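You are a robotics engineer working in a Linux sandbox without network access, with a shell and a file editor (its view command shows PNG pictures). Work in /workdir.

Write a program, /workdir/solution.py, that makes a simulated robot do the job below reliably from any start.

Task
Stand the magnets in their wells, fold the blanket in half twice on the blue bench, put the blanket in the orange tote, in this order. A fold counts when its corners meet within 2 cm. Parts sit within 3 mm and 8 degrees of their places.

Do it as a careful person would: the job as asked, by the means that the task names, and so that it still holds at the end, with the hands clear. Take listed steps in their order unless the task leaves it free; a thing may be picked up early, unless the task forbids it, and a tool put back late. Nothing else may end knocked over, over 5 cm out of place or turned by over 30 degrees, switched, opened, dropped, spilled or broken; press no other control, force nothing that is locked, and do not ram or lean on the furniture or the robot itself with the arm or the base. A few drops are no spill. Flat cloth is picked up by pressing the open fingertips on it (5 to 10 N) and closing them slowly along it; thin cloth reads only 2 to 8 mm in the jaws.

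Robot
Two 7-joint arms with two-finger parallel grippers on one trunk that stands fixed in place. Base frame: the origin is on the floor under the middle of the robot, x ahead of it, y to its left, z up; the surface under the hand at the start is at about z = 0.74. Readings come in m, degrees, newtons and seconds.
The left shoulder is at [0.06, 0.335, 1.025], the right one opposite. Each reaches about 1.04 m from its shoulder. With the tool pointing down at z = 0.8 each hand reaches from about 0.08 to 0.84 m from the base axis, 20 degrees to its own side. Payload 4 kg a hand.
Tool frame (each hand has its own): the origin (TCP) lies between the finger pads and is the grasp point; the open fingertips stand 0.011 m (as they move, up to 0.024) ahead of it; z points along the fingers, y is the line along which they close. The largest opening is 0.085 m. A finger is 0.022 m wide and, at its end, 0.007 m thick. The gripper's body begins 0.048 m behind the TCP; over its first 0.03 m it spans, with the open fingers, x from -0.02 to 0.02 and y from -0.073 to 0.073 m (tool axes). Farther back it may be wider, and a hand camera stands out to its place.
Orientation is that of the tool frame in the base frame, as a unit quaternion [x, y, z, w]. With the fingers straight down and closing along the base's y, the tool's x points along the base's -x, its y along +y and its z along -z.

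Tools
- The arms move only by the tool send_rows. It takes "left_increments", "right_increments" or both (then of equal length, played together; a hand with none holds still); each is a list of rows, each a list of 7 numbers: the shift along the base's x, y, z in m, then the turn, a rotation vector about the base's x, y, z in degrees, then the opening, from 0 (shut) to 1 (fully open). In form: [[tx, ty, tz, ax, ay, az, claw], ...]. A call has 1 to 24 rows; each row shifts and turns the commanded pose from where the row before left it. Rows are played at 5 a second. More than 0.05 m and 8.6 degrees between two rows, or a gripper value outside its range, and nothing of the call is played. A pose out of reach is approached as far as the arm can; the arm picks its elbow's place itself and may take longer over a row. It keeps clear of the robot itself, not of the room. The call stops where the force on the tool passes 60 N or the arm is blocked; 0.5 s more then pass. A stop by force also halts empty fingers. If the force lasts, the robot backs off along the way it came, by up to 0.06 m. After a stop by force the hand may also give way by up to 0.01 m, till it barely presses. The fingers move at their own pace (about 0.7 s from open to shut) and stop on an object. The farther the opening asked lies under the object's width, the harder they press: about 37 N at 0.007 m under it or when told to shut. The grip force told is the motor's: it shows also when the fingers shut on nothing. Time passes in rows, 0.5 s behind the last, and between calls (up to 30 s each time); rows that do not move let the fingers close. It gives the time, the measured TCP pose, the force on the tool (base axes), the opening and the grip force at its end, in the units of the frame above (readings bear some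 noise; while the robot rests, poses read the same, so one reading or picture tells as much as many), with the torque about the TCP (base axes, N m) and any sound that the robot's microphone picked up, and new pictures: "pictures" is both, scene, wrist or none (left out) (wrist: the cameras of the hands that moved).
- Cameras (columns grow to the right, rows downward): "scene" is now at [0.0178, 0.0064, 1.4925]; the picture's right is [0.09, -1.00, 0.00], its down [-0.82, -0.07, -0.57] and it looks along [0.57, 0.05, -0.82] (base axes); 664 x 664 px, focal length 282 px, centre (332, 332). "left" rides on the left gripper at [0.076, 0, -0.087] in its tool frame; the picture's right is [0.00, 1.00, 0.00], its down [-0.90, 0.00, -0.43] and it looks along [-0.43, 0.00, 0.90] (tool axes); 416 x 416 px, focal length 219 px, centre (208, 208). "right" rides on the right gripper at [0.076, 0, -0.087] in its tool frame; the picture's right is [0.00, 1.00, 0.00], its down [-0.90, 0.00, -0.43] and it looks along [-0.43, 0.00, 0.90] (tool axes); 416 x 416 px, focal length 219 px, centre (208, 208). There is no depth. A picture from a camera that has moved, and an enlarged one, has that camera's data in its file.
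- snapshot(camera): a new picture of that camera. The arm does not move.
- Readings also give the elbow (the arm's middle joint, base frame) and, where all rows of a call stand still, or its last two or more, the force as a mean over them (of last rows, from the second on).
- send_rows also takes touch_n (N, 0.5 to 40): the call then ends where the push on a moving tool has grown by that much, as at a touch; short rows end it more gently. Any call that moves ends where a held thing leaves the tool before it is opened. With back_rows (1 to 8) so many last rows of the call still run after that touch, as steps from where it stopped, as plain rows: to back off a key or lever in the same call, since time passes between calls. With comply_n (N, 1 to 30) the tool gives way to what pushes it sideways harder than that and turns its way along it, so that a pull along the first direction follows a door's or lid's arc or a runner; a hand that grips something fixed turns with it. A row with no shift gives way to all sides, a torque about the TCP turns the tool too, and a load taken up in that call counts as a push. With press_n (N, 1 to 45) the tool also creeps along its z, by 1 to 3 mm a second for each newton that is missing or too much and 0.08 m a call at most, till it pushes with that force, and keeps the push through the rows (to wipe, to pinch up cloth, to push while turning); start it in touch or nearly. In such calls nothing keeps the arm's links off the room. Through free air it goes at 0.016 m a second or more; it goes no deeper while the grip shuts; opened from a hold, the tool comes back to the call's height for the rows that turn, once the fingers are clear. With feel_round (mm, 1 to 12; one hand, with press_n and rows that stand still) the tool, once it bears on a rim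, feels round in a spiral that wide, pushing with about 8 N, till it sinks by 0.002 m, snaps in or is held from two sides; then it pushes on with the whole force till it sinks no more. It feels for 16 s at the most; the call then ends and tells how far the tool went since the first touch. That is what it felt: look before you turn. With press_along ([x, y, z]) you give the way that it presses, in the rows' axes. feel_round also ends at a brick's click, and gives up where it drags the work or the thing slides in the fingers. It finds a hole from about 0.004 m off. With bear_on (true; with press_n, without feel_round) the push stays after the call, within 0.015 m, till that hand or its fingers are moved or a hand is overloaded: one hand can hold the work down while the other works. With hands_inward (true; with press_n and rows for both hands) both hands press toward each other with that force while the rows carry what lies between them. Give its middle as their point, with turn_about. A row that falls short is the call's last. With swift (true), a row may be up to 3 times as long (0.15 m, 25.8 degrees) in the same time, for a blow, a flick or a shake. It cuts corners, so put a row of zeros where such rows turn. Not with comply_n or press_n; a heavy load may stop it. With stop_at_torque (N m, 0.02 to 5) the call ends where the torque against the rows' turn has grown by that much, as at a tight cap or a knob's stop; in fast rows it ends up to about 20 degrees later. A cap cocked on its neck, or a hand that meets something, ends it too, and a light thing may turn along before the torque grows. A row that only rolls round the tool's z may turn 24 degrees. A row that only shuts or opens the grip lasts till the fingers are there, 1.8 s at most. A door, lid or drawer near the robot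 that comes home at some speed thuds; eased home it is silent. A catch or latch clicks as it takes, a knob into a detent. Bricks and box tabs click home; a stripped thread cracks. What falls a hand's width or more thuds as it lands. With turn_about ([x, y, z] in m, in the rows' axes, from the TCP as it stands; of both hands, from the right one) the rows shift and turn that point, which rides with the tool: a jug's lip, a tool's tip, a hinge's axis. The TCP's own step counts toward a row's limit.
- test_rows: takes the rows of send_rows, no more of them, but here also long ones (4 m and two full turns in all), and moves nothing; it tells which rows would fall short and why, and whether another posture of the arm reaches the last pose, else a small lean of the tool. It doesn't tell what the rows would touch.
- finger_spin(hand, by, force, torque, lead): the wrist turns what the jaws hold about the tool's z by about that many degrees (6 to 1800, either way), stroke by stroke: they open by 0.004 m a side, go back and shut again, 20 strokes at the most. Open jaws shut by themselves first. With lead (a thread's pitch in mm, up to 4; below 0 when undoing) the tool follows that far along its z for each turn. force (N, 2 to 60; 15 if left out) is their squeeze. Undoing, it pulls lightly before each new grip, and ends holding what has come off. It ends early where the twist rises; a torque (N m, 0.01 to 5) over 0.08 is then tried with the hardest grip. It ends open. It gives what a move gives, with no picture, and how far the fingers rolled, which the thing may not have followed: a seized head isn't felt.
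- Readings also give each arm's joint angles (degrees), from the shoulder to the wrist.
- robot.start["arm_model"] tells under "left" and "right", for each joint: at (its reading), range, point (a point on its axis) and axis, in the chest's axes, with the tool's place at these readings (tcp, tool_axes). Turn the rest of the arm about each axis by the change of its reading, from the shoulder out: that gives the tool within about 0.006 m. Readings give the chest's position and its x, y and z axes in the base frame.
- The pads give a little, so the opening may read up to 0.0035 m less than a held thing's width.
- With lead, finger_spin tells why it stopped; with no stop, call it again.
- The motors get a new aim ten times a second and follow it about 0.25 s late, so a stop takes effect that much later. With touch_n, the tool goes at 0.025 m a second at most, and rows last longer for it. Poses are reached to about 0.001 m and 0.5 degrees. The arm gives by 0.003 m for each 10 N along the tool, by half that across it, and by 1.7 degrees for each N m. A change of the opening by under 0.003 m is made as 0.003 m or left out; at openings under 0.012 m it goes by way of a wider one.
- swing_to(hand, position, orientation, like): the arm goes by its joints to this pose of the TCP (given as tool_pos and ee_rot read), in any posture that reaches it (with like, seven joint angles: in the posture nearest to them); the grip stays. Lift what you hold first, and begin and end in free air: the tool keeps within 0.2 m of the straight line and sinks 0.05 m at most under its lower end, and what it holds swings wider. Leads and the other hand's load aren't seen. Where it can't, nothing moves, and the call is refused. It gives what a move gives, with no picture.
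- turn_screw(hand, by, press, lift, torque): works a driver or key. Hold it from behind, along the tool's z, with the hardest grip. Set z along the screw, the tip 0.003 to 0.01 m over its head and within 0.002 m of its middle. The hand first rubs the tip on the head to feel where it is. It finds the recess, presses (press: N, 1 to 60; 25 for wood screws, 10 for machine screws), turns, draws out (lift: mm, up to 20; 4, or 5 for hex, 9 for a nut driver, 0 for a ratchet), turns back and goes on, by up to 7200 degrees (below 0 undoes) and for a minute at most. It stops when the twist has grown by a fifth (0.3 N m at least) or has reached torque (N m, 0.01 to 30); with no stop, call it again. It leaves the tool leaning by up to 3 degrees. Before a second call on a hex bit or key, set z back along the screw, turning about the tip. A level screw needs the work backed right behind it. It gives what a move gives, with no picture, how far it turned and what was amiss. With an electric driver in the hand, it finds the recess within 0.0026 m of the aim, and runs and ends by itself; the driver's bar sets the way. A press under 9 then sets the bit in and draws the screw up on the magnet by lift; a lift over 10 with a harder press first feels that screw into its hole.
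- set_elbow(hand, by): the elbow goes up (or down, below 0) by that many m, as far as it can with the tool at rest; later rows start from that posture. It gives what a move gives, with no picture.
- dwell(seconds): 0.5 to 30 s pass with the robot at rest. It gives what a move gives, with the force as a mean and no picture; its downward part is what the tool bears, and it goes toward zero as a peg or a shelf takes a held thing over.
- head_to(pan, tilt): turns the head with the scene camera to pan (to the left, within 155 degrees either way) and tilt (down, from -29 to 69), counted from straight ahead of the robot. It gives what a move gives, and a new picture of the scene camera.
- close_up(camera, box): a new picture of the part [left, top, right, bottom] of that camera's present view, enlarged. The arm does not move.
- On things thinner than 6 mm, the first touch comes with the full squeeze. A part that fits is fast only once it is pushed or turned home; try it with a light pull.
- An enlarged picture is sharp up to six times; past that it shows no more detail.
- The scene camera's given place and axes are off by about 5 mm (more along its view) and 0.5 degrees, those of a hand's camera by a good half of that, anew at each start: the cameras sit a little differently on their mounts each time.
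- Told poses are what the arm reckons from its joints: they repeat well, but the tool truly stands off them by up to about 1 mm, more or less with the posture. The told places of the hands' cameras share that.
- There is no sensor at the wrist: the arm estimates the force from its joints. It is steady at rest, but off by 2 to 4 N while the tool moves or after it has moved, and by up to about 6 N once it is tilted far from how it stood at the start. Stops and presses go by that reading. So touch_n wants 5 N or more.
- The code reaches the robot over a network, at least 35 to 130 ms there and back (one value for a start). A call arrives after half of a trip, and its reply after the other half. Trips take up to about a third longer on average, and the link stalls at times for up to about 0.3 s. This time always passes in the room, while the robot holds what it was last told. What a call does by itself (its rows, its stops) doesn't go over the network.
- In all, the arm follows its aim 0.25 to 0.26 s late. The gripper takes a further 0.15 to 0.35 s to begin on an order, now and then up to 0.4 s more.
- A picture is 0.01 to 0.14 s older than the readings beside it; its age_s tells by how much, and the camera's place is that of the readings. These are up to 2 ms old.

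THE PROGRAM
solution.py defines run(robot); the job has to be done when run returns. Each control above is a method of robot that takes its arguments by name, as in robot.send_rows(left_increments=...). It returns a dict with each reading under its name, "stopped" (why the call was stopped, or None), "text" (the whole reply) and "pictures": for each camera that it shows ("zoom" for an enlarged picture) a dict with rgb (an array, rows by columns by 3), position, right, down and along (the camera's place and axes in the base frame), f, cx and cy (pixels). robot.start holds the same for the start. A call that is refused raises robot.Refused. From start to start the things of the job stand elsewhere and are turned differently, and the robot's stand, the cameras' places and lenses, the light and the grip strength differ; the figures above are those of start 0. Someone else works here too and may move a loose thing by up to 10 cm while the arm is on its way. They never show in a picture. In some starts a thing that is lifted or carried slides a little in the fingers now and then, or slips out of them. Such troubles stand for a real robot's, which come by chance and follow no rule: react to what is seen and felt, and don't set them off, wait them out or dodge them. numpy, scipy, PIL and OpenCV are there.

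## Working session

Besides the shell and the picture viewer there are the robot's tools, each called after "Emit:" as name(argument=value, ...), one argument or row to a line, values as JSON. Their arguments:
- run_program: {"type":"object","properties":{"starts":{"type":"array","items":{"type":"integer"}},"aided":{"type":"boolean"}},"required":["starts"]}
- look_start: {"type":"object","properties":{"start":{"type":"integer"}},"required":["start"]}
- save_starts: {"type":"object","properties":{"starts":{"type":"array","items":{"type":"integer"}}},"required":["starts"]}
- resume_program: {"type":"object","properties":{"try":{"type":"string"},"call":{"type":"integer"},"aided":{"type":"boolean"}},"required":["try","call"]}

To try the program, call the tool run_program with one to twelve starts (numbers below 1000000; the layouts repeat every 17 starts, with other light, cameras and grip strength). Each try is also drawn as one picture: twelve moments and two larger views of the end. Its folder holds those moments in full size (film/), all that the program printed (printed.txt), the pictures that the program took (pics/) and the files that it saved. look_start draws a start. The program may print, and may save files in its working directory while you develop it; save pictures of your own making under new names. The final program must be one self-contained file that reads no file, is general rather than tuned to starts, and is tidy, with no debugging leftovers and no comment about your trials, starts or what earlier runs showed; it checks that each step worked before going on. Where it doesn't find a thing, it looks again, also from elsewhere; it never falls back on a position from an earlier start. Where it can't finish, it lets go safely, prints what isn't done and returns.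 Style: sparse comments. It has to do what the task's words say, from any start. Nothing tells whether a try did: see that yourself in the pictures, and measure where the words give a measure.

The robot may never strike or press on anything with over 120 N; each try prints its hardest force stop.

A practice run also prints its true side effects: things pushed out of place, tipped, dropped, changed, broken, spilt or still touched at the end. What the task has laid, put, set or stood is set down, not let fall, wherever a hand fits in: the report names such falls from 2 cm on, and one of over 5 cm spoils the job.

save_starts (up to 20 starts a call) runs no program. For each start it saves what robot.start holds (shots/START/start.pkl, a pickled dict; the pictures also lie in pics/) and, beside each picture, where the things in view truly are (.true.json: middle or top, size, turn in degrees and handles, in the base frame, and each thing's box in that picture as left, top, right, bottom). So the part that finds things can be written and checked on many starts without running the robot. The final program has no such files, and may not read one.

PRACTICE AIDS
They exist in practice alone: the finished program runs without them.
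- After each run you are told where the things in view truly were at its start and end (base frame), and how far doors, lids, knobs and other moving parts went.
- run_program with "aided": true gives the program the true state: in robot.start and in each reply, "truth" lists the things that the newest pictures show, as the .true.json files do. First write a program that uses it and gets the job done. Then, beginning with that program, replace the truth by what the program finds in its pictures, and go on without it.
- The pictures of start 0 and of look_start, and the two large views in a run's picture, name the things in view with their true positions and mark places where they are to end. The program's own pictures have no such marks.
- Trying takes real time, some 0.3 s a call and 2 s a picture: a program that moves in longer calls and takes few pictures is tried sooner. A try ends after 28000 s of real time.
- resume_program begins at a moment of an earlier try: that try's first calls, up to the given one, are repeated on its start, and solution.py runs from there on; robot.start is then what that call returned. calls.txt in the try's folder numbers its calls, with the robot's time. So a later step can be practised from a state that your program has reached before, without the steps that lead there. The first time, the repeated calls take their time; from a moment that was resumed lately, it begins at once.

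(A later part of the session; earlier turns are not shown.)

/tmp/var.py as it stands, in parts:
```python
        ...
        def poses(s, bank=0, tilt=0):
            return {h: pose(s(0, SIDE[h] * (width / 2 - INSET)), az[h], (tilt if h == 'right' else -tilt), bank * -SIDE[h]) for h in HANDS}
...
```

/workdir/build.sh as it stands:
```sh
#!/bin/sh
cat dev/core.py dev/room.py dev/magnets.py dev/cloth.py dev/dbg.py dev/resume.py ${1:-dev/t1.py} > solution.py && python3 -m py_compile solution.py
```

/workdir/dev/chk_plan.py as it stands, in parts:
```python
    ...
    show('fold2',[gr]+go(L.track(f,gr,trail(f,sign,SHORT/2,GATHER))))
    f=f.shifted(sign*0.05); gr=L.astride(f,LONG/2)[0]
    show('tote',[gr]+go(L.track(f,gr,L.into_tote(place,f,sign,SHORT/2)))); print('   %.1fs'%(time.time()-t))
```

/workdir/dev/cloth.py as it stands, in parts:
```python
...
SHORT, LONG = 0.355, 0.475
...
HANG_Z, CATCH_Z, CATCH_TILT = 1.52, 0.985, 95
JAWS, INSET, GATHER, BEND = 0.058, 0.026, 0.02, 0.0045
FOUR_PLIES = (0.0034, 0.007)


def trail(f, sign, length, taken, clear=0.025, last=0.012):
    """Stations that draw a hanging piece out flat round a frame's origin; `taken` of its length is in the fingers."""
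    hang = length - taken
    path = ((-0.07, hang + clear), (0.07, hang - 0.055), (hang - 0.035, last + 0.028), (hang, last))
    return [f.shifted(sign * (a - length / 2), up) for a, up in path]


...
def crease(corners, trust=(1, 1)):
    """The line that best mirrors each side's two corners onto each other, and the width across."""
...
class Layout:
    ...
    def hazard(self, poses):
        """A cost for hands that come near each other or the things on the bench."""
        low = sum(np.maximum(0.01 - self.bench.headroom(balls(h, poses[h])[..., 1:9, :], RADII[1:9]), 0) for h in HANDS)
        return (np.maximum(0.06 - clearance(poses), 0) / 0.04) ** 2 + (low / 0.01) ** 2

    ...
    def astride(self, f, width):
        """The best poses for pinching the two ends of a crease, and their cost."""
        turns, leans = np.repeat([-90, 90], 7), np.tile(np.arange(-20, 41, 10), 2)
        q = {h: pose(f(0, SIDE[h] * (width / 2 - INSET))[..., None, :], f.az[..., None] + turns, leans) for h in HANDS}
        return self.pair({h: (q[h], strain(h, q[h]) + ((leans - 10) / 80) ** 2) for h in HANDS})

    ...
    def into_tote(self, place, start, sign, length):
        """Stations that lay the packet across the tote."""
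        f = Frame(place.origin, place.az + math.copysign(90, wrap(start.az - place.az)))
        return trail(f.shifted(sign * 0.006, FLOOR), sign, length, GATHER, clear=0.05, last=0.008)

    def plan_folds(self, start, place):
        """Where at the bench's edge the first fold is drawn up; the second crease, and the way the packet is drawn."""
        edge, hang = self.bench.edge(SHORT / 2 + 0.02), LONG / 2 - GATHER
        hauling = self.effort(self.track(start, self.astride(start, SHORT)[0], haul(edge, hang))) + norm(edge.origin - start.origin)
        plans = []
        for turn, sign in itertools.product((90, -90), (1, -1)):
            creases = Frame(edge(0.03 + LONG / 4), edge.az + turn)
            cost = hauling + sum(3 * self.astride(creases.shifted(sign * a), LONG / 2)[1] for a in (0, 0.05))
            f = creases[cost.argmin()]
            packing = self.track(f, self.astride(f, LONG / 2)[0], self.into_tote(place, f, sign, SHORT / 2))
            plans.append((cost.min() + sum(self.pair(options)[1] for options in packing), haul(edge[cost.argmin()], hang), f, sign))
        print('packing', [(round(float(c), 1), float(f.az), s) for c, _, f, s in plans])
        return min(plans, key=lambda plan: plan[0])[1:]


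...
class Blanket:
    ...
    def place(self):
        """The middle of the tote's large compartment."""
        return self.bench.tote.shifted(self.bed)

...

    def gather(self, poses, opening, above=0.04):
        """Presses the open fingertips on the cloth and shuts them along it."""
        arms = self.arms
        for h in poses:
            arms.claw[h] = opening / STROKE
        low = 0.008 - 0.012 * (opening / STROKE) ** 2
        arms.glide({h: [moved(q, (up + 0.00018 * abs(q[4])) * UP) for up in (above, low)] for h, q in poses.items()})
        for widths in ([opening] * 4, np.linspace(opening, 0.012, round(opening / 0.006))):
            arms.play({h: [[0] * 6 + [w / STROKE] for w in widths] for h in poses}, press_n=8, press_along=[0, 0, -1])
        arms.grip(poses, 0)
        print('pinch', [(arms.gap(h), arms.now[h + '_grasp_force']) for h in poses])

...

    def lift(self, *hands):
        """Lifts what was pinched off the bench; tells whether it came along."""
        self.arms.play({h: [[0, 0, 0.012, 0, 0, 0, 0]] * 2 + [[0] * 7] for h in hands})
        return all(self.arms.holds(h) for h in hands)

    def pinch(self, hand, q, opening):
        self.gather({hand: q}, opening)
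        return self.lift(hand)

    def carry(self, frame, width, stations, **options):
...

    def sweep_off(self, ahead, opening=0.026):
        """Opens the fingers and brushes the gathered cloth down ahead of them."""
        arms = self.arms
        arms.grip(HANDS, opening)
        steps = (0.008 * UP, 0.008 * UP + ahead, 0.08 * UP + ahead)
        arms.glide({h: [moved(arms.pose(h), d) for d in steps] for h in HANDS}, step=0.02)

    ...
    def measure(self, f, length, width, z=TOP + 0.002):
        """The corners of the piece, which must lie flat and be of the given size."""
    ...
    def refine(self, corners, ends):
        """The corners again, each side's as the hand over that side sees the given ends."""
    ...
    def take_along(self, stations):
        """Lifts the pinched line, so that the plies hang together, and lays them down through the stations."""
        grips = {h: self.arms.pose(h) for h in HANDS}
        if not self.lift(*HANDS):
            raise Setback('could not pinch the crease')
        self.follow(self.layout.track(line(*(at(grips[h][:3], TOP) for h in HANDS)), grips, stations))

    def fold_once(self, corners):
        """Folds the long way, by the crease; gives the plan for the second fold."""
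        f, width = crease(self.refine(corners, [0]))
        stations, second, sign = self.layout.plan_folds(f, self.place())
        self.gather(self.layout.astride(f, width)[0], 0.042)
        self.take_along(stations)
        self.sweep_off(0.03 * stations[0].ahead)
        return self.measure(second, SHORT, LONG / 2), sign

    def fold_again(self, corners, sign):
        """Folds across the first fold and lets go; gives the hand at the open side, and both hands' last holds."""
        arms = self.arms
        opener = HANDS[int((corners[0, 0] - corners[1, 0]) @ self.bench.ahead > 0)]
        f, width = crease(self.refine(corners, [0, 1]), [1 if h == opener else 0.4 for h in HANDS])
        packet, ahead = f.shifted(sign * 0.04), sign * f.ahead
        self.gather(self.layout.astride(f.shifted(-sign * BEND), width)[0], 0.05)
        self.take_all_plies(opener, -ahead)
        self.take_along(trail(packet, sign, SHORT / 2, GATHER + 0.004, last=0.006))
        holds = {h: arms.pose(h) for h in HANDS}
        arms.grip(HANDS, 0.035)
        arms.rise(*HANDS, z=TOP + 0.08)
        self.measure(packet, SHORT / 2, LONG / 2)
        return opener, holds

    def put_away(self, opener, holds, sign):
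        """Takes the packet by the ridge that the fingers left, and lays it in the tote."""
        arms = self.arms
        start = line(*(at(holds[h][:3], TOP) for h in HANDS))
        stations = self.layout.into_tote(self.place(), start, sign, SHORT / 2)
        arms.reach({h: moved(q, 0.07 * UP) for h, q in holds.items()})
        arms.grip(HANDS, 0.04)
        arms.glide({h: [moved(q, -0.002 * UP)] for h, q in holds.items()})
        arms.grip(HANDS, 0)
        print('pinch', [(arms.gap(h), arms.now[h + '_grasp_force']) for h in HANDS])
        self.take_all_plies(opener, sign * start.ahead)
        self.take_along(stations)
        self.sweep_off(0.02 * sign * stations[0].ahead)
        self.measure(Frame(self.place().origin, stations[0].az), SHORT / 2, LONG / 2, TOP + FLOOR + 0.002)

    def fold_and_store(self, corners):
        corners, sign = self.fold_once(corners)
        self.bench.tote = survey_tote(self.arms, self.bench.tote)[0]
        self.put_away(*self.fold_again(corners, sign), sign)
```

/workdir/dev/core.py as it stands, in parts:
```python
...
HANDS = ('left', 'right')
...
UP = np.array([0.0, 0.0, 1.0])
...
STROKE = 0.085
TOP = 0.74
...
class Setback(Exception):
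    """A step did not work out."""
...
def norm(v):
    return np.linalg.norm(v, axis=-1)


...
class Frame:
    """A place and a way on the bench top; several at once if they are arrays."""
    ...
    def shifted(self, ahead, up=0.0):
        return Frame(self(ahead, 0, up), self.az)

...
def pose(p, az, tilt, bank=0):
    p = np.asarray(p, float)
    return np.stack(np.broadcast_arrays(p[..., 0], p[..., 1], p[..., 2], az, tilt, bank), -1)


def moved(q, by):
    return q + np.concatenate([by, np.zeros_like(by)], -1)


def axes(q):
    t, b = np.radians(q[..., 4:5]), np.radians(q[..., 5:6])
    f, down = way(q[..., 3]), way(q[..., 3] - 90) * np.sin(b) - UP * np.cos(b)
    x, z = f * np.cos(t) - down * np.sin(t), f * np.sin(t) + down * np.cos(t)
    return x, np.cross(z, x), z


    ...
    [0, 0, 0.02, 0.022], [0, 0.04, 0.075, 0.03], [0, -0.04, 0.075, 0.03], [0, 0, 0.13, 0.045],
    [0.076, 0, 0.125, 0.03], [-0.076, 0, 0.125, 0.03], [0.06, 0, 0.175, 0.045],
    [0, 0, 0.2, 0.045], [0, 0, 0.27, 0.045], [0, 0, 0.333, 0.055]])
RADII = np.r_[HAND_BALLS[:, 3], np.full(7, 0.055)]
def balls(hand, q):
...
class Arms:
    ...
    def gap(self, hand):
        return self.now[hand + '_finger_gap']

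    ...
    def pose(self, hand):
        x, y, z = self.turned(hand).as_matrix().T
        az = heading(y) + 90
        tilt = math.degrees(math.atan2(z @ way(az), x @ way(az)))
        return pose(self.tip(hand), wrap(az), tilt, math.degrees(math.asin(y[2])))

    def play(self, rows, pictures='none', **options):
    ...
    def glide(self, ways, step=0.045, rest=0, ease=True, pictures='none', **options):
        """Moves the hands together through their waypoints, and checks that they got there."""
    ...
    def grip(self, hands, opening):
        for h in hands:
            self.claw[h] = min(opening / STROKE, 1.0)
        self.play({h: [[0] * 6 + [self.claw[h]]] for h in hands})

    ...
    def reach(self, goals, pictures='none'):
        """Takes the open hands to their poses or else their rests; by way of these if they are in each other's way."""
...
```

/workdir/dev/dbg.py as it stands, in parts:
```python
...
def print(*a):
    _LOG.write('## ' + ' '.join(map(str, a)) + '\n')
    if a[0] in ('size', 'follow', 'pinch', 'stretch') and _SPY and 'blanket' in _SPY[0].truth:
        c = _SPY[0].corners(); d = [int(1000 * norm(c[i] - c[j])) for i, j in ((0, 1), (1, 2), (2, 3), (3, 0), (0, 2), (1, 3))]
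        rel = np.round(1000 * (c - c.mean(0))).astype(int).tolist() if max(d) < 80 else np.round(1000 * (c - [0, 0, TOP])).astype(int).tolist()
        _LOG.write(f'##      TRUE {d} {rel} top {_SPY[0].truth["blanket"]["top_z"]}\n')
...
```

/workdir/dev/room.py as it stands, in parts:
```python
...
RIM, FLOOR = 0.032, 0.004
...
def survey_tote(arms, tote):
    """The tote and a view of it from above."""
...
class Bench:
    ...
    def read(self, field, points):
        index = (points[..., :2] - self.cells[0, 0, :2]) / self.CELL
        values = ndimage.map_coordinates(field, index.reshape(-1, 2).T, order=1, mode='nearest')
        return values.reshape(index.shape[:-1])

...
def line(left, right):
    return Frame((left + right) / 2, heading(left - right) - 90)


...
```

View /workdir/v/m.png

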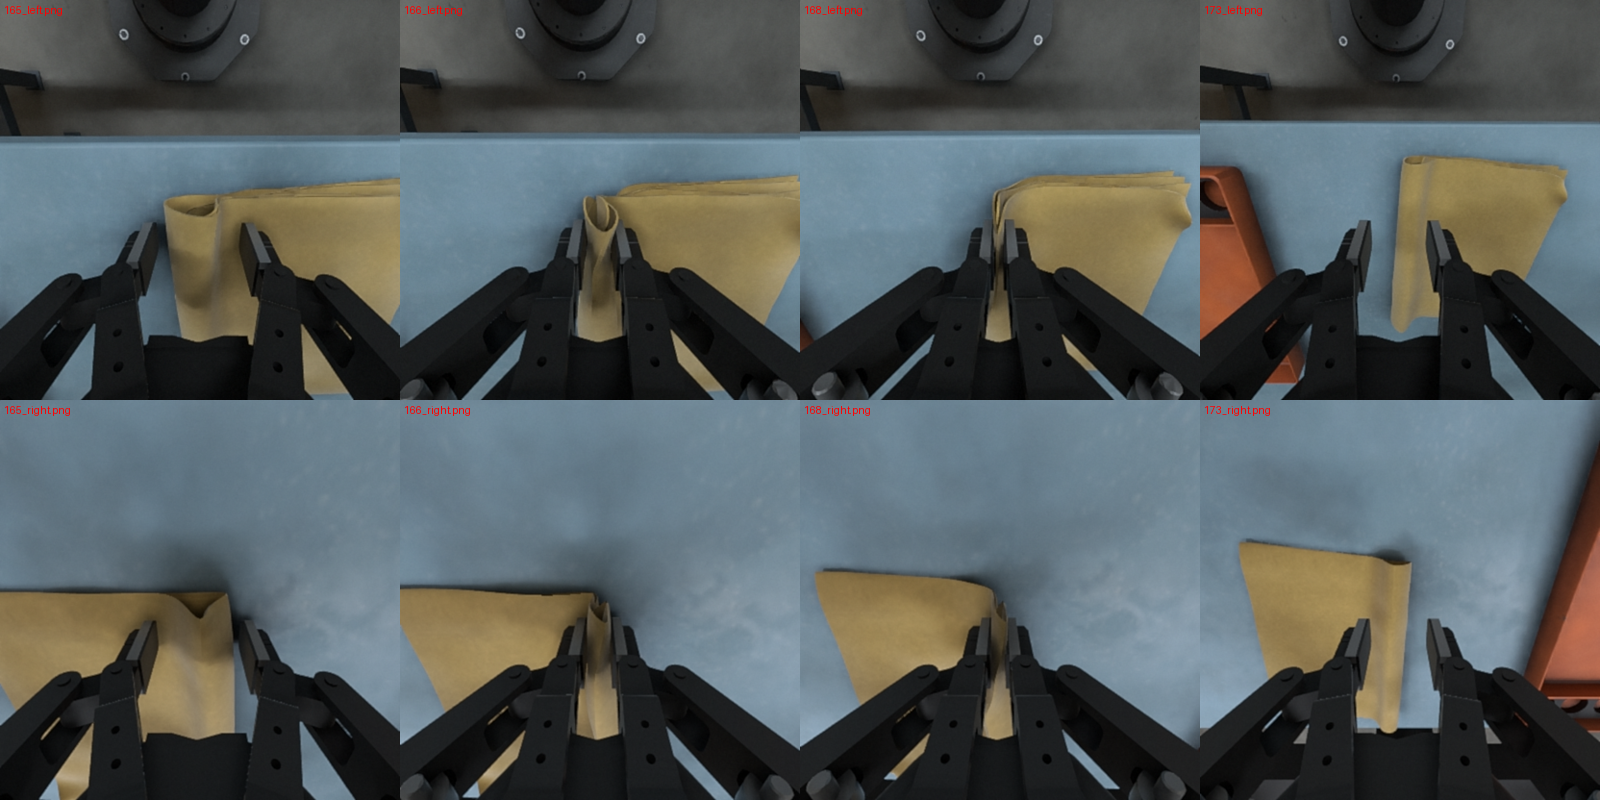

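```bash
cd /workdir && cp dev/cloth.py dev/cloth_v7.py && cp dev/core.py dev/core_v3.py && python3 - <<'EOF'
import re
p='dev/core.py'; s=open(p).read()
s=s.replace("""    [0.076, 0, 0.125, 0.03], [-0.076, 0, 0.125, 0.03], [0.06, 0, 0.175, 0.045],
    [0, 0, 0.2, 0.045],""","""    [0.076, 0, 0.125, 0.03], [0.06, 0, 0.175, 0.045], [0, 0, 0.2, 0.045],""")
open(p,'w').write(s)
p='dev/cloth.py'; s=open(p).read()
def rep(a,b):
    global s
    assert s.count(a)==1, (s.count(a), a)
    s=s.replace(a,b)
rep("""JAWS, INSET, GATHER, BEND = 0.058, 0.026, 0.02, 0.0045
FOUR_PLIES = (0.0034, 0.007)
""","""JAWS, INSET, BEND, FOUR_PLIES = 0.058, 0.026, 0.003, 0.0034
RIDGE, LOOP, ROLL = 0.02, 0.053, 0.038  # cloth in the fingers: first fold, second fold, packet


def setback(opening):
    \"\"\"How far the open fingertips stand behind the shut ones.\"\"\"
    return 0.0134 * (opening / STROKE) ** 2.7
""".replace('setback','shortfall'))
rep("""def trail(f, sign, length, taken, clear=0.025, last=0.012):""","""def trail(f, sign, length, taken, clear=0.025, last=0.015):""")
rep("""(hang - 0.035, last + 0.028), (hang, last))""","""(hang - 0.011, last + 0.026), (hang - 0.005, last))""")
rep("""balls(h, poses[h])[..., 1:9, :], RADII[1:9])""","""balls(h, poses[h])[..., 1:8, :], RADII[1:8])""")
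rep("""((leans - 10) / 80) ** 2) for h in HANDS})""","""((leans - 5) / 60) ** 2) for h in HANDS})""")
rep("""trail(f.shifted(sign * 0.006, FLOOR), sign, length, GATHER, clear=0.05, last=0.008)""","""trail(f.shifted(sign * 0.006, FLOOR), sign, length, ROLL, clear=0.05)""")
rep("LONG / 2 - GATHER","LONG / 2 - RIDGE")
rep("for a in (0, 0.05))","for a in (0, 0.08))")
a=s.index("    def gather(self"); b=s.index("    def lift(self")
s=s[:a]+'''    def gather(self, poses, wide, narrow=0.012, above=0.04, drift=np.zeros(3)):
        """Presses the open fingertips on the cloth and draws them together along it; the hands go by drift meanwhile."""
        arms = self.arms
        for h in poses:
            arms.claw[h] = wide / STROKE
        arms.glide({h: [moved(q, (up + 0.00018 * abs(q[4])) * UP) for up in (above, 0.007 - shortfall(wide))]
                    for h, q in poses.items()})
        count = round((wide - narrow) / 0.006)
        widths = np.linspace(wide, narrow, count + 1)
        shifts = drift / count - 0.6 * np.diff(shortfall(widths))[:, None] * UP
        for rows in ([[0] * 6 + [wide / STROKE]] * 4, np.c_[shifts, np.zeros((count, 3)), widths[1:] / STROKE]):
            arms.play({h: rows for h in poses}, press_n=8, press_along=[0, 0, -1])
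        for h in poses:
            arms.claw[h] = narrow / STROKE
        print('pinch', [(arms.gap(h), arms.now[h + '_ft_force'][2]) for h in poses])

    def ease_off(self):
        self.arms.play({h: [[0, 0, 0.007, 0, 0, 0, self.arms.claw[h]]] for h in HANDS})

    def has_all_plies(self):
        self.arms.grip(HANDS, 0)
        print('pinch', [(self.arms.gap(h), self.arms.now[h + '_grasp_force']) for h in HANDS])
        return min(map(self.arms.gap, HANDS)) > FOUR_PLIES

'''+s[b:]
rep("""        self.gather({hand: q}, opening)
        return self.lift(hand)""","""        self.gather({hand: q}, opening)
        self.arms.grip([hand], 0)
        return self.lift(hand)""")
rep("""    def sweep_off(self, ahead, opening=0.026):
        \"\"\"Opens the fingers and brushes the gathered cloth down ahead of them.\"\"\"
        arms = self.arms
        arms.grip(HANDS, opening)
        steps = (0.008 * UP, 0.008 * UP + ahead, 0.08 * UP + ahead)""","""    def sweep_off(self, ahead, opening=0.026, rise=0.0):
        \"\"\"Opens the fingers and brushes the gathered cloth down ahead of them.\"\"\"
        arms = self.arms
        arms.grip(HANDS, opening)
        steps = (0.006 * UP + ahead / 3, (0.008 + rise) * UP + ahead, 0.08 * UP + ahead)""")
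rep("""        self.gather(self.layout.astride(f, width)[0], 0.042)
""","""        self.gather(self.layout.astride(f, width)[0], 0.042)
        self.arms.grip(HANDS, 0)
""")
a=s.index("    def fold_again(self")
s=s[:a]+'''    def fold_again(self, corners, sign):
        """Folds across the first fold; the ridge is gathered tall, so that the jaws hold both plies below its top."""
        arms = self.arms
        opener = HANDS[int((corners[0, 0] - corners[1, 0]) @ self.bench.ahead > 0)]
        f, width = crease(self.refine(corners, [0, 1]), [1 if h == opener else 0.4 for h in HANDS])
        grips = self.layout.astride(f.shifted(-sign * BEND), width)[0]
        self.gather(grips, 0.076, 0.03)
        self.ease_off()
        arms.grip(HANDS, 0.076)
        self.gather(grips, 0.076, 0.022, above=0.003)
        self.ease_off()
        if not self.has_all_plies():
            raise Setback('could not pinch both plies')
        packet = f.shifted(sign * 0.02)
        self.take_along(trail(packet, sign, SHORT / 2, LOOP))
        self.sweep_off(0.03 * sign * f.ahead, 0.035, 0.02)
        return packet

    def take_packet(self, f, sign):
        """One finger of each hand holds the packet down, and the other rolls its crease up against that."""
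        for _ in range(3):
            corners = self.measure(f, SHORT / 2 - 0.008, LONG / 2)
            ends = corners[:, int(sign > 0)]
            f, width = line(*corners.mean(1)), norm(ends[0] - ends[1])
            grips = self.layout.astride(line(*ends).shifted(sign * (0.124 + 0.031)), width)[0]
            for q in grips.values():
                q[5] = 2 * sign * (axes(q)[1] @ f.ahead) * -1
            self.arms.reach({h: moved(q, 0.07 * UP) for h, q in grips.items()})
            self.gather(grips, 0.062, 0.016, drift=-0.023 * sign * f.ahead)
            if self.has_all_plies():
                return f
            self.sweep_off(0.03 * sign * f.ahead, 0.035, 0.02)
        raise Setback('could not pick up the folded blanket')

    def put_away(self, packet, sign):
        stations = self.layout.into_tote(self.place(), self.take_packet(packet, sign), sign, SHORT / 2)
        self.take_along(stations)
        self.sweep_off(0.02 * sign * stations[0].ahead, 0.035, 0.02)
        self.measure(Frame(self.place().origin, stations[0].az), SHORT / 2 - 0.008, LONG / 2, TOP + FLOOR + 0.002)

    def fold_and_store(self, corners):
        corners, sign = self.fold_once(corners)
        self.bench.tote = survey_tote(self.arms, self.bench.tote)[0]
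        self.put_away(self.fold_again(corners, sign), sign)
'''
open(p,'w').write(s)
EOF
python3 - <<'EOF'
exec(open('/workdir/dev/off.py').read())
# bank sign: leading finger must be the lower one
for az in (0,180):
  for sign in (1,-1):
    f=Frame(np.zeros(3),90.0); q=pose(np.zeros(3),az,0,0)
    q[5] = 2 * sign * (axes(q)[1] @ f.ahead) * -1
    y=axes(q)[1]; lead=y*np.sign(y@(sign*f.ahead)); print(az,sign,q[5],'leading finger z',lead[2])
EOF
sed -i 's/GATHER/LOOP/; s/sign\*0.05/sign*0.08/' dev/chk_plan.py; python3 dev/chk_plan.py 0 2 3 15 1 7 9 4 2>&1 | cut -c1-200
```

```text
0 1 2.0 leading finger z -0.03489949670250097
0 -1 -2.0 leading finger z -0.03489949670250097
180 1 -2.0 leading finger z -0.03489949670250097
180 -1 2.0 leading finger z -0.03489949670250097
===== 0 axis [0.04 0.31] flaps (array([-0.14,  0.42]), -7.5) right sheet (array([0.07, 0.33]), -7.5) 0.3s
   spread clr [0.19 0.17 0.19 0.19]
       l 0.67(-9,80,0) 0.62(-10,55,0) 0.39(-85,40,0) 0.39(-82,35,0)
       r 0.69(1,85,0) 0.63(-27,65,0) 0.50(-72,40,0) 0.50(-73,40,0)
packing [(67.4, 90.0, 1), (19.2, 90.0, -1), (3.8, -90.0, 1), (5.9, -90.0, -1)]
   fold1 (array([-0.06,  0.32]), -90.0) clr [0.17 0.19 0.2  0.17 0.17 0.17 0.17 0.19]
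       l 0.64(85,10,0) 0.65(85,10,0) 0.58(86,10,15) 0.55(91,10,0) 0.43(96,10,0) 0.40(95,10,-15) 0.38(95,10,0) 0.60(93,10,0)
       r 0.66(57,20,0) 0.63(61,30,0) 0.64(60,30,0) 0.59(53,20,0) 0.50(48,20,0) 0.42(48,20,0) 0.46(53,20,0) 0.64(69,30,0)
   fold2 clr [0.06 0.05 0.06 0.05 0.08 0.05 0.06 0.06]
       l 0.55(13,10,0) 0.56(12,10,0) 0.58(10,10,0) 0.52(4,20,0) 0.57(-3,10,0) 0.56(11,10,0) 0.56(16,10,0) 0.56(16,10,0)
       r 0.61(-61,20,0) 0.63(-61,20,0) 0.60(-59,20,-15) 0.63(-66,30,-15) 0.63(-61,20,-30) 0.64(-62,20,0) 0.60(-60,20,0) 0.59(-60,20,0)
   tote clr [0.07 0.08 0.06 0.07 0.05 0.06 0.06 0.06]
       l 0.63(19,0,0) 0.63(12,0,15) 0.65(22,10,0) 0.66(16,10,15) 0.64(20,20,15) 0.64(26,20,30) 0.66(30,20,30) 0.66(31,20,30)
       r 0.55(-57,20,0) 0.56(-56,20,0) 0.53(-49,20,-15) 0.55(-54,30,0) 0.53(-48,30,0) 0.46(-31,20,0) 0.43(-24,20,0) 0.42(-23,20,0)
   1.1s
===== 2 axis [0.04 0.27] flaps (array([-0.17,  0.42]), 0.0) right sheet (array([0.07, 0.34]), -7.5) 0.3s
   spread clr [0.18 0.19 0.14 0.15]
       l 0.67(7,80,0) 0.63(-17,55,0) 0.39(-70,30,0) 0.43(-93,40,0)
       r 0.70(-3,90,0) 0.64(-10,65,0) 0.56(-75,40,0) 0.56(-76,40,0)
packing [(216.3, 90.0, 1), (42.0, 90.0, -1), (3.8, -90.0, 1), (8.8, -90.0, -1)]
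   fold1 (array([-0.06,  0.32]), -90.0) clr [0.19 0.22 0.18 0.19 0.19 0.17 0.19 0.19]
       l 0.64(79,10,0) 0.65(79,10,0) 0.65(86,20,0) 0.55(84,10,0) 0.43(87,10,0) 0.40(88,10,-15) 0.38(87,10,0) 0.60(88,10,0)
       r 0.66(55,30,0) 0.63(59,40,0) 0.63(59,40,0) 0.58(53,30,0) 0.49(48,30,0) 0.45(43,20,0) 0.46(53,30,0) 0.66(65,30,0)
   fold2 clr [0.06 0.06 0.05 0.08 0.06 0.06 0.06 0.06]
       l 0.54(8,10,0) 0.55(7,10,0) 0.58(5,10,0) 0.57(-1,10,0) 0.52(-9,20,0) 0.55(6,10,0) 0.55(11,10,0) 0.55(11,10,0)
       r 0.66(-63,20,0) 0.60(-60,20,-15) 0.64(-61,20,-15) 0.62(-61,20,-30) 0.66(-68,30,-30) 0.61(-61,20,-15) 0.64(-62,20,0) 0.63(-62,20,0)
   tote clr [0.06 0.09 0.06 0.06 0.05 0.05 0.06 0.06]
       l 0.61(15,0,0) 0.64(15,0,0) 0.63(17,10,0) 0.65(12,10,15) 0.63(16,20,15) 0.65(28,20,15) 0.64(27,20,30) 0.64(27,20,30)
       r 0.59(-60,20,0) 0.53(-55,20,-15) 0.56(-53,20,-15) 0.58(-57,30,0) 0.57(-52,30,0) 0.44(-40,30,0) 0.45(-30,20,0) 0.44(-29,20,0)
   1.1s
===== 3 axis [0.04 0.27] flaps (array([-0.14,  0.42]), -7.5) right sheet (array([0.07, 0.33]), -7.5) 0.3s
   spread clr [0.19 0.17 0.15 0.15]
       l 0.67(-4,80,0) 0.62(-5,55,0) 0.38(-8,15,0) 0.38(-26,15,0)
       r 0.68(5,80,0) 0.63(-23,60,0) 0.46(-67,35,0) 0.51(-87,40,0)
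packing [(24.3, 90.0, 1), (6.4, 90.0, -1), (5.4, -90.0, 1), (6.6, -90.0, -1)]
   fold1 (array([-0.06,  0.32]), -90.0) clr [0.17 0.17 0.2  0.17 0.17 0.17 0.17 0.17]
       l 0.65(89,10,0) 0.66(90,10,0) 0.59(92,10,15) 0.55(97,10,0) 0.44(105,10,0) 0.33(105,10,0) 0.39(103,10,0) 0.61(98,10,0)
       r 0.64(61,20,0) 0.65(61,20,0) 0.63(65,30,0) 0.57(58,20,0) 0.48(54,20,0) 0.39(54,20,0) 0.44(58,20,0) 0.64(69,20,0)
   fold2 clr [0.06 0.06 0.07 0.06 0.05 0.05 0.06 0.07]
       l 0.62(16,0,0) 0.61(8,0,15) 0.65(14,0,0) 0.58(9,10,0) 0.57(2,10,0) 0.57(16,10,0) 0.63(19,0,0) 0.63(19,0,0)
       r 0.57(-59,20,0) 0.59(-59,20,0) 0.56(-56,20,-15) 0.61(-59,20,-15) 0.66(-62,20,-15) 0.59(-60,20,0) 0.55(-57,20,0) 0.55(-57,20,0)
   tote clr [0.06 0.08 0.06 0.05 0.05 0.06 0.06 0.06]
       l 0.60(25,10,0) 0.62(26,10,0) 0.63(19,10,15) 0.62(23,20,15) 0.66(25,20,15) 0.66(30,20,30) 0.65(38,30,30) 0.66(38,30,30)
       r 0.50(-54,20,0) 0.49(-58,30,0) 0.56(-51,20,0) 0.51(-50,30,0) 0.50(-44,30,0) 0.44(-25,20,0) 0.39(-6,20,-15) 0.38(-5,20,-15)
   1.1s
===== 15 axis [0.07 0.33] flaps (array([-0.12,  0.42]), -7.5) right sheet (array([0.06, 0.4 ]), 0.0) 0.3s
   spread clr [0.17 0.17 0.14 0.14]
       l 0.66(5,75,0) 0.62(5,50,0) 0.36(27,15,0) 0.37(8,10,0)
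       r 0.69(-6,80,0) 0.62(-11,60,0) 0.45(-72,35,0) 0.44(-73,35,0)
packing [(5.7, 90.0, 1), (2.9, 90.0, -1), (6.9, -90.0, 1), (10.0, -90.0, -1)]
   fold1 (array([-0.06,  0.32]), 90.0) clr [0.14 0.16 0.16 0.14 0.14 0.11 0.14 0.14]
       l 0.62(-85,0,0) 0.63(-84,0,0) 0.65(-83,0,0) 0.55(-77,0,0) 0.45(-67,0,0) 0.35(-67,0,0) 0.40(-70,0,0) 0.61(-77,0,0)
       r 0.65(71,20,0) 0.63(76,30,0) 0.64(76,30,0) 0.55(70,20,0) 0.44(68,20,0) 0.37(59,10,0) 0.39(71,20,0) 0.61(78,20,0)
   fold2 clr [0.06 0.06 0.06 0.05 0.06 0.06 0.06 0.06]
       l 0.41(43,20,0) 0.41(42,20,0) 0.43(40,20,0) 0.35(37,30,0) 0.36(22,20,0) 0.40(41,20,0) 0.43(46,20,0) 0.43(46,20,0)
       r 0.66(-36,10,0) 0.63(-30,10,-15) 0.66(-32,10,-15) 0.65(-40,20,-15) 0.63(-39,20,-30) 0.63(-31,10,-15) 0.65(-34,10,0) 0.65(-33,10,0)
   tote clr [0.06 0.08 0.06 0.05 0.05 0.07 0.07 0.08]
       l 0.46(50,20,0) 0.45(56,30,0) 0.54(50,20,0) 0.55(54,30,0) 0.59(53,30,0) 0.61(57,30,15) 0.66(60,30,15) 0.66(60,30,15)
       r 0.62(-30,10,0) 0.64(-29,10,0) 0.64(-20,10,-15) 0.61(-18,20,-15) 0.62(-14,20,-15) 0.64(-7,10,0) 0.63(-2,10,0) 0.63(-1,10,0)
   1.0s
===== 1 axis [0.16 0.33] flaps (array([-0.02,  0.42]), -7.5) right sheet (array([0.09, 0.33]), -7.5) 0.2s
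   spread clr [0.17 0.15 0.14 0.14]
       l 0.64(5,70,0) 0.58(6,50,0) 0.35(27,10,0) 0.36(9,5,0)
       r 0.64(-10,65,0) 0.60(-38,50,0) 0.38(-91,40,0) 0.38(-92,40,0)
packing [(4.1, 90.0, 1), (1.7, 90.0, -1), (4.6, -90.0, 1), (6.1, -90.0, -1)]
   fold1 (array([-0.06,  0.34]), 90.0) clr [0.09 0.09 0.09 0.09 0.09 0.07 0.09 0.09]
       l 0.58(-85,0,0) 0.59(-84,0,0) 0.60(-82,0,0) 0.49(-74,0,0) 0.39(-62,0,0) 0.35(-60,-10,15) 0.38(-73,0,15) 0.51(-77,0,0)
       r 0.58(57,0,0) 0.60(57,0,0) 0.62(55,0,0) 0.53(50,0,0) 0.45(39,0,0) 0.34(39,0,0) 0.38(46,0,0) 0.56(62,0,0)
   fold2 clr [0.06 0.06 0.06 0.06 0.05 0.06 0.06 0.06]
       l 0.36(46,10,0) 0.38(45,10,0) 0.40(42,10,0) 0.36(51,20,-15) 0.38(18,0,0) 0.36(44,10,0) 0.39(48,10,0) 0.39(49,10,0)
       r 0.64(-39,0,0) 0.66(-40,0,0) 0.64(-35,0,-15) 0.64(-44,10,-15) 0.65(-39,0,-30) 0.61(-34,0,-15) 0.63(-38,0,0) 0.62(-37,0,0)
   tote clr [0.06 0.05 0.06 0.06 0.06 0.06 0.06 0.07]
       l 0.42(53,10,0) 0.45(53,10,0) 0.52(53,10,0) 0.57(53,10,0) 0.57(57,20,0) 0.62(56,10,15) 0.63(63,20,15) 0.64(63,20,15)
       r 0.59(-33,0,0) 0.61(-33,0,0) 0.61(-23,0,-15) 0.63(-18,0,-15) 0.64(-13,0,-15) 0.60(-8,0,0) 0.59(-2,0,0) 0.58(-1,0,0)
   1.1s
===== 7 axis [0.15 0.48] flaps (array([-0.02,  0.42]), 0.0) left sheet (array([0.09, 0.42]), 7.5) 0.2s
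   spread clr [0.17 0.15 0.14 0.14]
       l 0.64(9,65,0) 0.60(37,50,0) 0.38(90,40,0) 0.37(91,40,0)
       r 0.65(-6,70,0) 0.59(-7,50,0) 0.35(-28,10,0) 0.36(-10,5,0)
packing [(25.7, 90.0, 1), (6.3, 90.0, -1), (75.8, -90.0, 1), (169.0, -90.0, -1)]
   fold1 (array([-0.06,  0.35]), 90.0) clr [0.15 0.15 0.15 0.15 0.15 0.12 0.15 0.15]
       l 0.58(-58,0,0) 0.59(-57,0,0) 0.62(-55,0,0) 0.54(-47,0,0) 0.48(-35,0,0) 0.38(-35,0,0) 0.41(-42,0,0) 0.58(-59,0,0)
       r 0.58(-95,0,0) 0.59(-96,0,0) 0.60(-97,0,0) 0.49(-102,0,0) 0.38(-108,0,0) 0.33(-113,10,15) 0.37(-100,0,15) 0.51(-97,0,0)
   fold2 clr [0.06 0.06 0.06 0.08 0.08 0.06 0.06 0.06]
       l 0.52(61,10,0) 0.52(60,10,0) 0.50(65,20,0) 0.45(61,20,0) 0.39(56,20,0) 0.51(60,10,0) 0.54(62,10,0) 0.54(62,10,0)
       r 0.54(-24,0,0) 0.56(-24,0,0) 0.59(-27,0,0) 0.62(-32,0,0) 0.65(-37,0,0) 0.56(-25,0,0) 0.54(-21,0,0) 0.53(-21,0,0)
   tote clr [0.06 0.06 0.05 0.07 0.07 0.09 0.1  0.11]
       l 0.59(64,10,0) 0.54(60,10,15) 0.59(60,10,15) 0.65(59,10,15) 0.62(55,10,30) 0.65(58,10,45) 0.68(65,20,45) 0.69(65,20,45)
       r 0.51(-15,0,0) 0.54(-15,0,0) 0.58(-12,0,0) 0.60(1,0,-15) 0.63(-2,0,0) 0.61(11,0,0) 0.61(16,0,0) 0.61(17,0,0)
   1.0s
===== 9 axis [0.21 0.51] flaps (array([0.03, 0.42]), 7.5) left sheet (array([0.09, 0.46]), 7.5) 0.2s
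   spread clr [0.17 0.15 0.14 0.14]
       l 0.63(11,60,0) 0.56(41,50,0) 0.36(98,40,0) 0.36(99,40,0)
       r 0.63(-7,65,0) 0.54(-8,50,0) 0.36(-11,0,0) 0.34(-11,0,0)
packing [(61.0, 90.0, 1), (12.2, 90.0, -1), (119.9, -90.0, 1), (227.2, -90.0, -1)]
   fold1 (array([-0.06,  0.43]), 90.0) clr [0.15 0.15 0.15 0.15 0.17 0.14 0.15 0.15]
       l 0.53(-55,0,0) 0.55(-55,0,0) 0.58(-53,0,0) 0.50(-45,0,0) 0.44(-30,0,0) 0.37(-26,-10,0) 0.36(-39,0,0) 0.53(-59,0,0)
       r 0.53(-96,0,0) 0.55(-97,0,0) 0.56(-99,0,0) 0.46(-107,0,0) 0.34(-104,-10,0) 0.34(-106,0,30) 0.33(-107,0,15) 0.46(-102,0,0)
   fold2 clr [0.06 0.06 0.05 0.06 0.06 0.06 0.06 0.06]
       l 0.47(64,10,0) 0.47(64,10,0) 0.48(62,10,0) 0.44(58,10,0) 0.38(52,10,0) 0.46(63,10,0) 0.49(65,10,0) 0.50(66,10,0)
       r 0.51(-29,0,0) 0.53(-30,0,0) 0.57(-32,0,0) 0.60(-38,0,0) 0.63(-42,0,0) 0.53(-31,0,0) 0.50(-27,0,0) 0.50(-26,0,0)
   tote clr [0.06 0.06 0.06 0.07 0.07 0.08 0.09 0.07]
       l 0.54(68,10,0) 0.57(68,10,0) 0.56(64,10,15) 0.64(64,10,15) 0.64(61,10,30) 0.66(69,20,45) 0.68(64,10,60) 0.72(71,20,45)
       r 0.48(-21,0,0) 0.47(-9,0,-15) 0.54(-15,0,0) 0.56(3,0,-15) 0.58(2,0,0) 0.57(17,0,0) 0.58(23,0,0) 0.58(23,0,0)
   1.0s
===== 4 axis [-0.07  0.51] flaps (array([0.07, 0.18]), 67.5) left sheet (array([0.09, 0.37]), 75.0) 0.3s
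   spread clr [0.16 0.2  0.05 0.05]
       l 0.67(25,75,0) 0.65(37,65,0) 0.67(69,60,0) 0.67(68,55,0)
       r 0.66(6,75,0) 0.62(36,60,0) 0.48(64,35,0) 0.48(65,35,0)
packing [(19.9, 45.0, 1), (13.2, 45.0, -1), (690.0, -135.0, 1), (815.1, -135.0, -1)]
   fold1 (array([-0.06,  0.32]), 90.0) clr [0.16 0.18 0.18 0.18 0.23 0.21 0.21 0.17]
       l 0.65(-11,30,0) 0.60(-17,40,0) 0.62(-34,40,0) 0.64(-75,40,0) 0.61(-104,30,-15) 0.63(-103,30,0) 0.62(-103,30,-15) 0.67(-92,10,-45)
       r 0.62(-48,20,0) 0.62(-52,20,0) 0.63(-65,20,0) 0.51(-104,20,0) 0.40(-123,0,15) 0.37(-124,10,30) 0.36(-125,10,15) 0.48(-115,10,0)
   fold2 clr [0.08 0.08 0.08 0.08 0.06 0.08 0.08 0.08]
       l 0.62(16,20,0) 0.63(15,20,0) 0.64(13,20,0) 0.63(7,20,0) 0.62(1,20,0) 0.62(14,20,0) 0.63(18,20,0) 0.63(18,20,0)
       r 0.52(-35,0,0) 0.54(-36,0,0) 0.58(-38,0,0) 0.62(-43,0,0) 0.62(-51,10,0) 0.54(-36,0,0) 0.51(-33,0,0) 0.50(-32,0,0)
   tote clr [0.08 0.07 0.11 0.09 0.06 0.04 0.08 0.09]
       l 0.65(23,20,0) 0.62(25,30,0) 0.63(19,30,15) 0.63(23,40,15) 0.67(25,40,15) 0.68(31,40,30) 0.69(31,40,45) 0.70(31,40,45)
       r 0.48(-27,0,0) 0.50(-26,0,0) 0.55(-24,0,0) 0.57(-19,0,0) 0.58(-14,0,0) 0.48(11,10,-15) 0.52(7,0,0) 0.52(8,0,0)
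   1.0s
```

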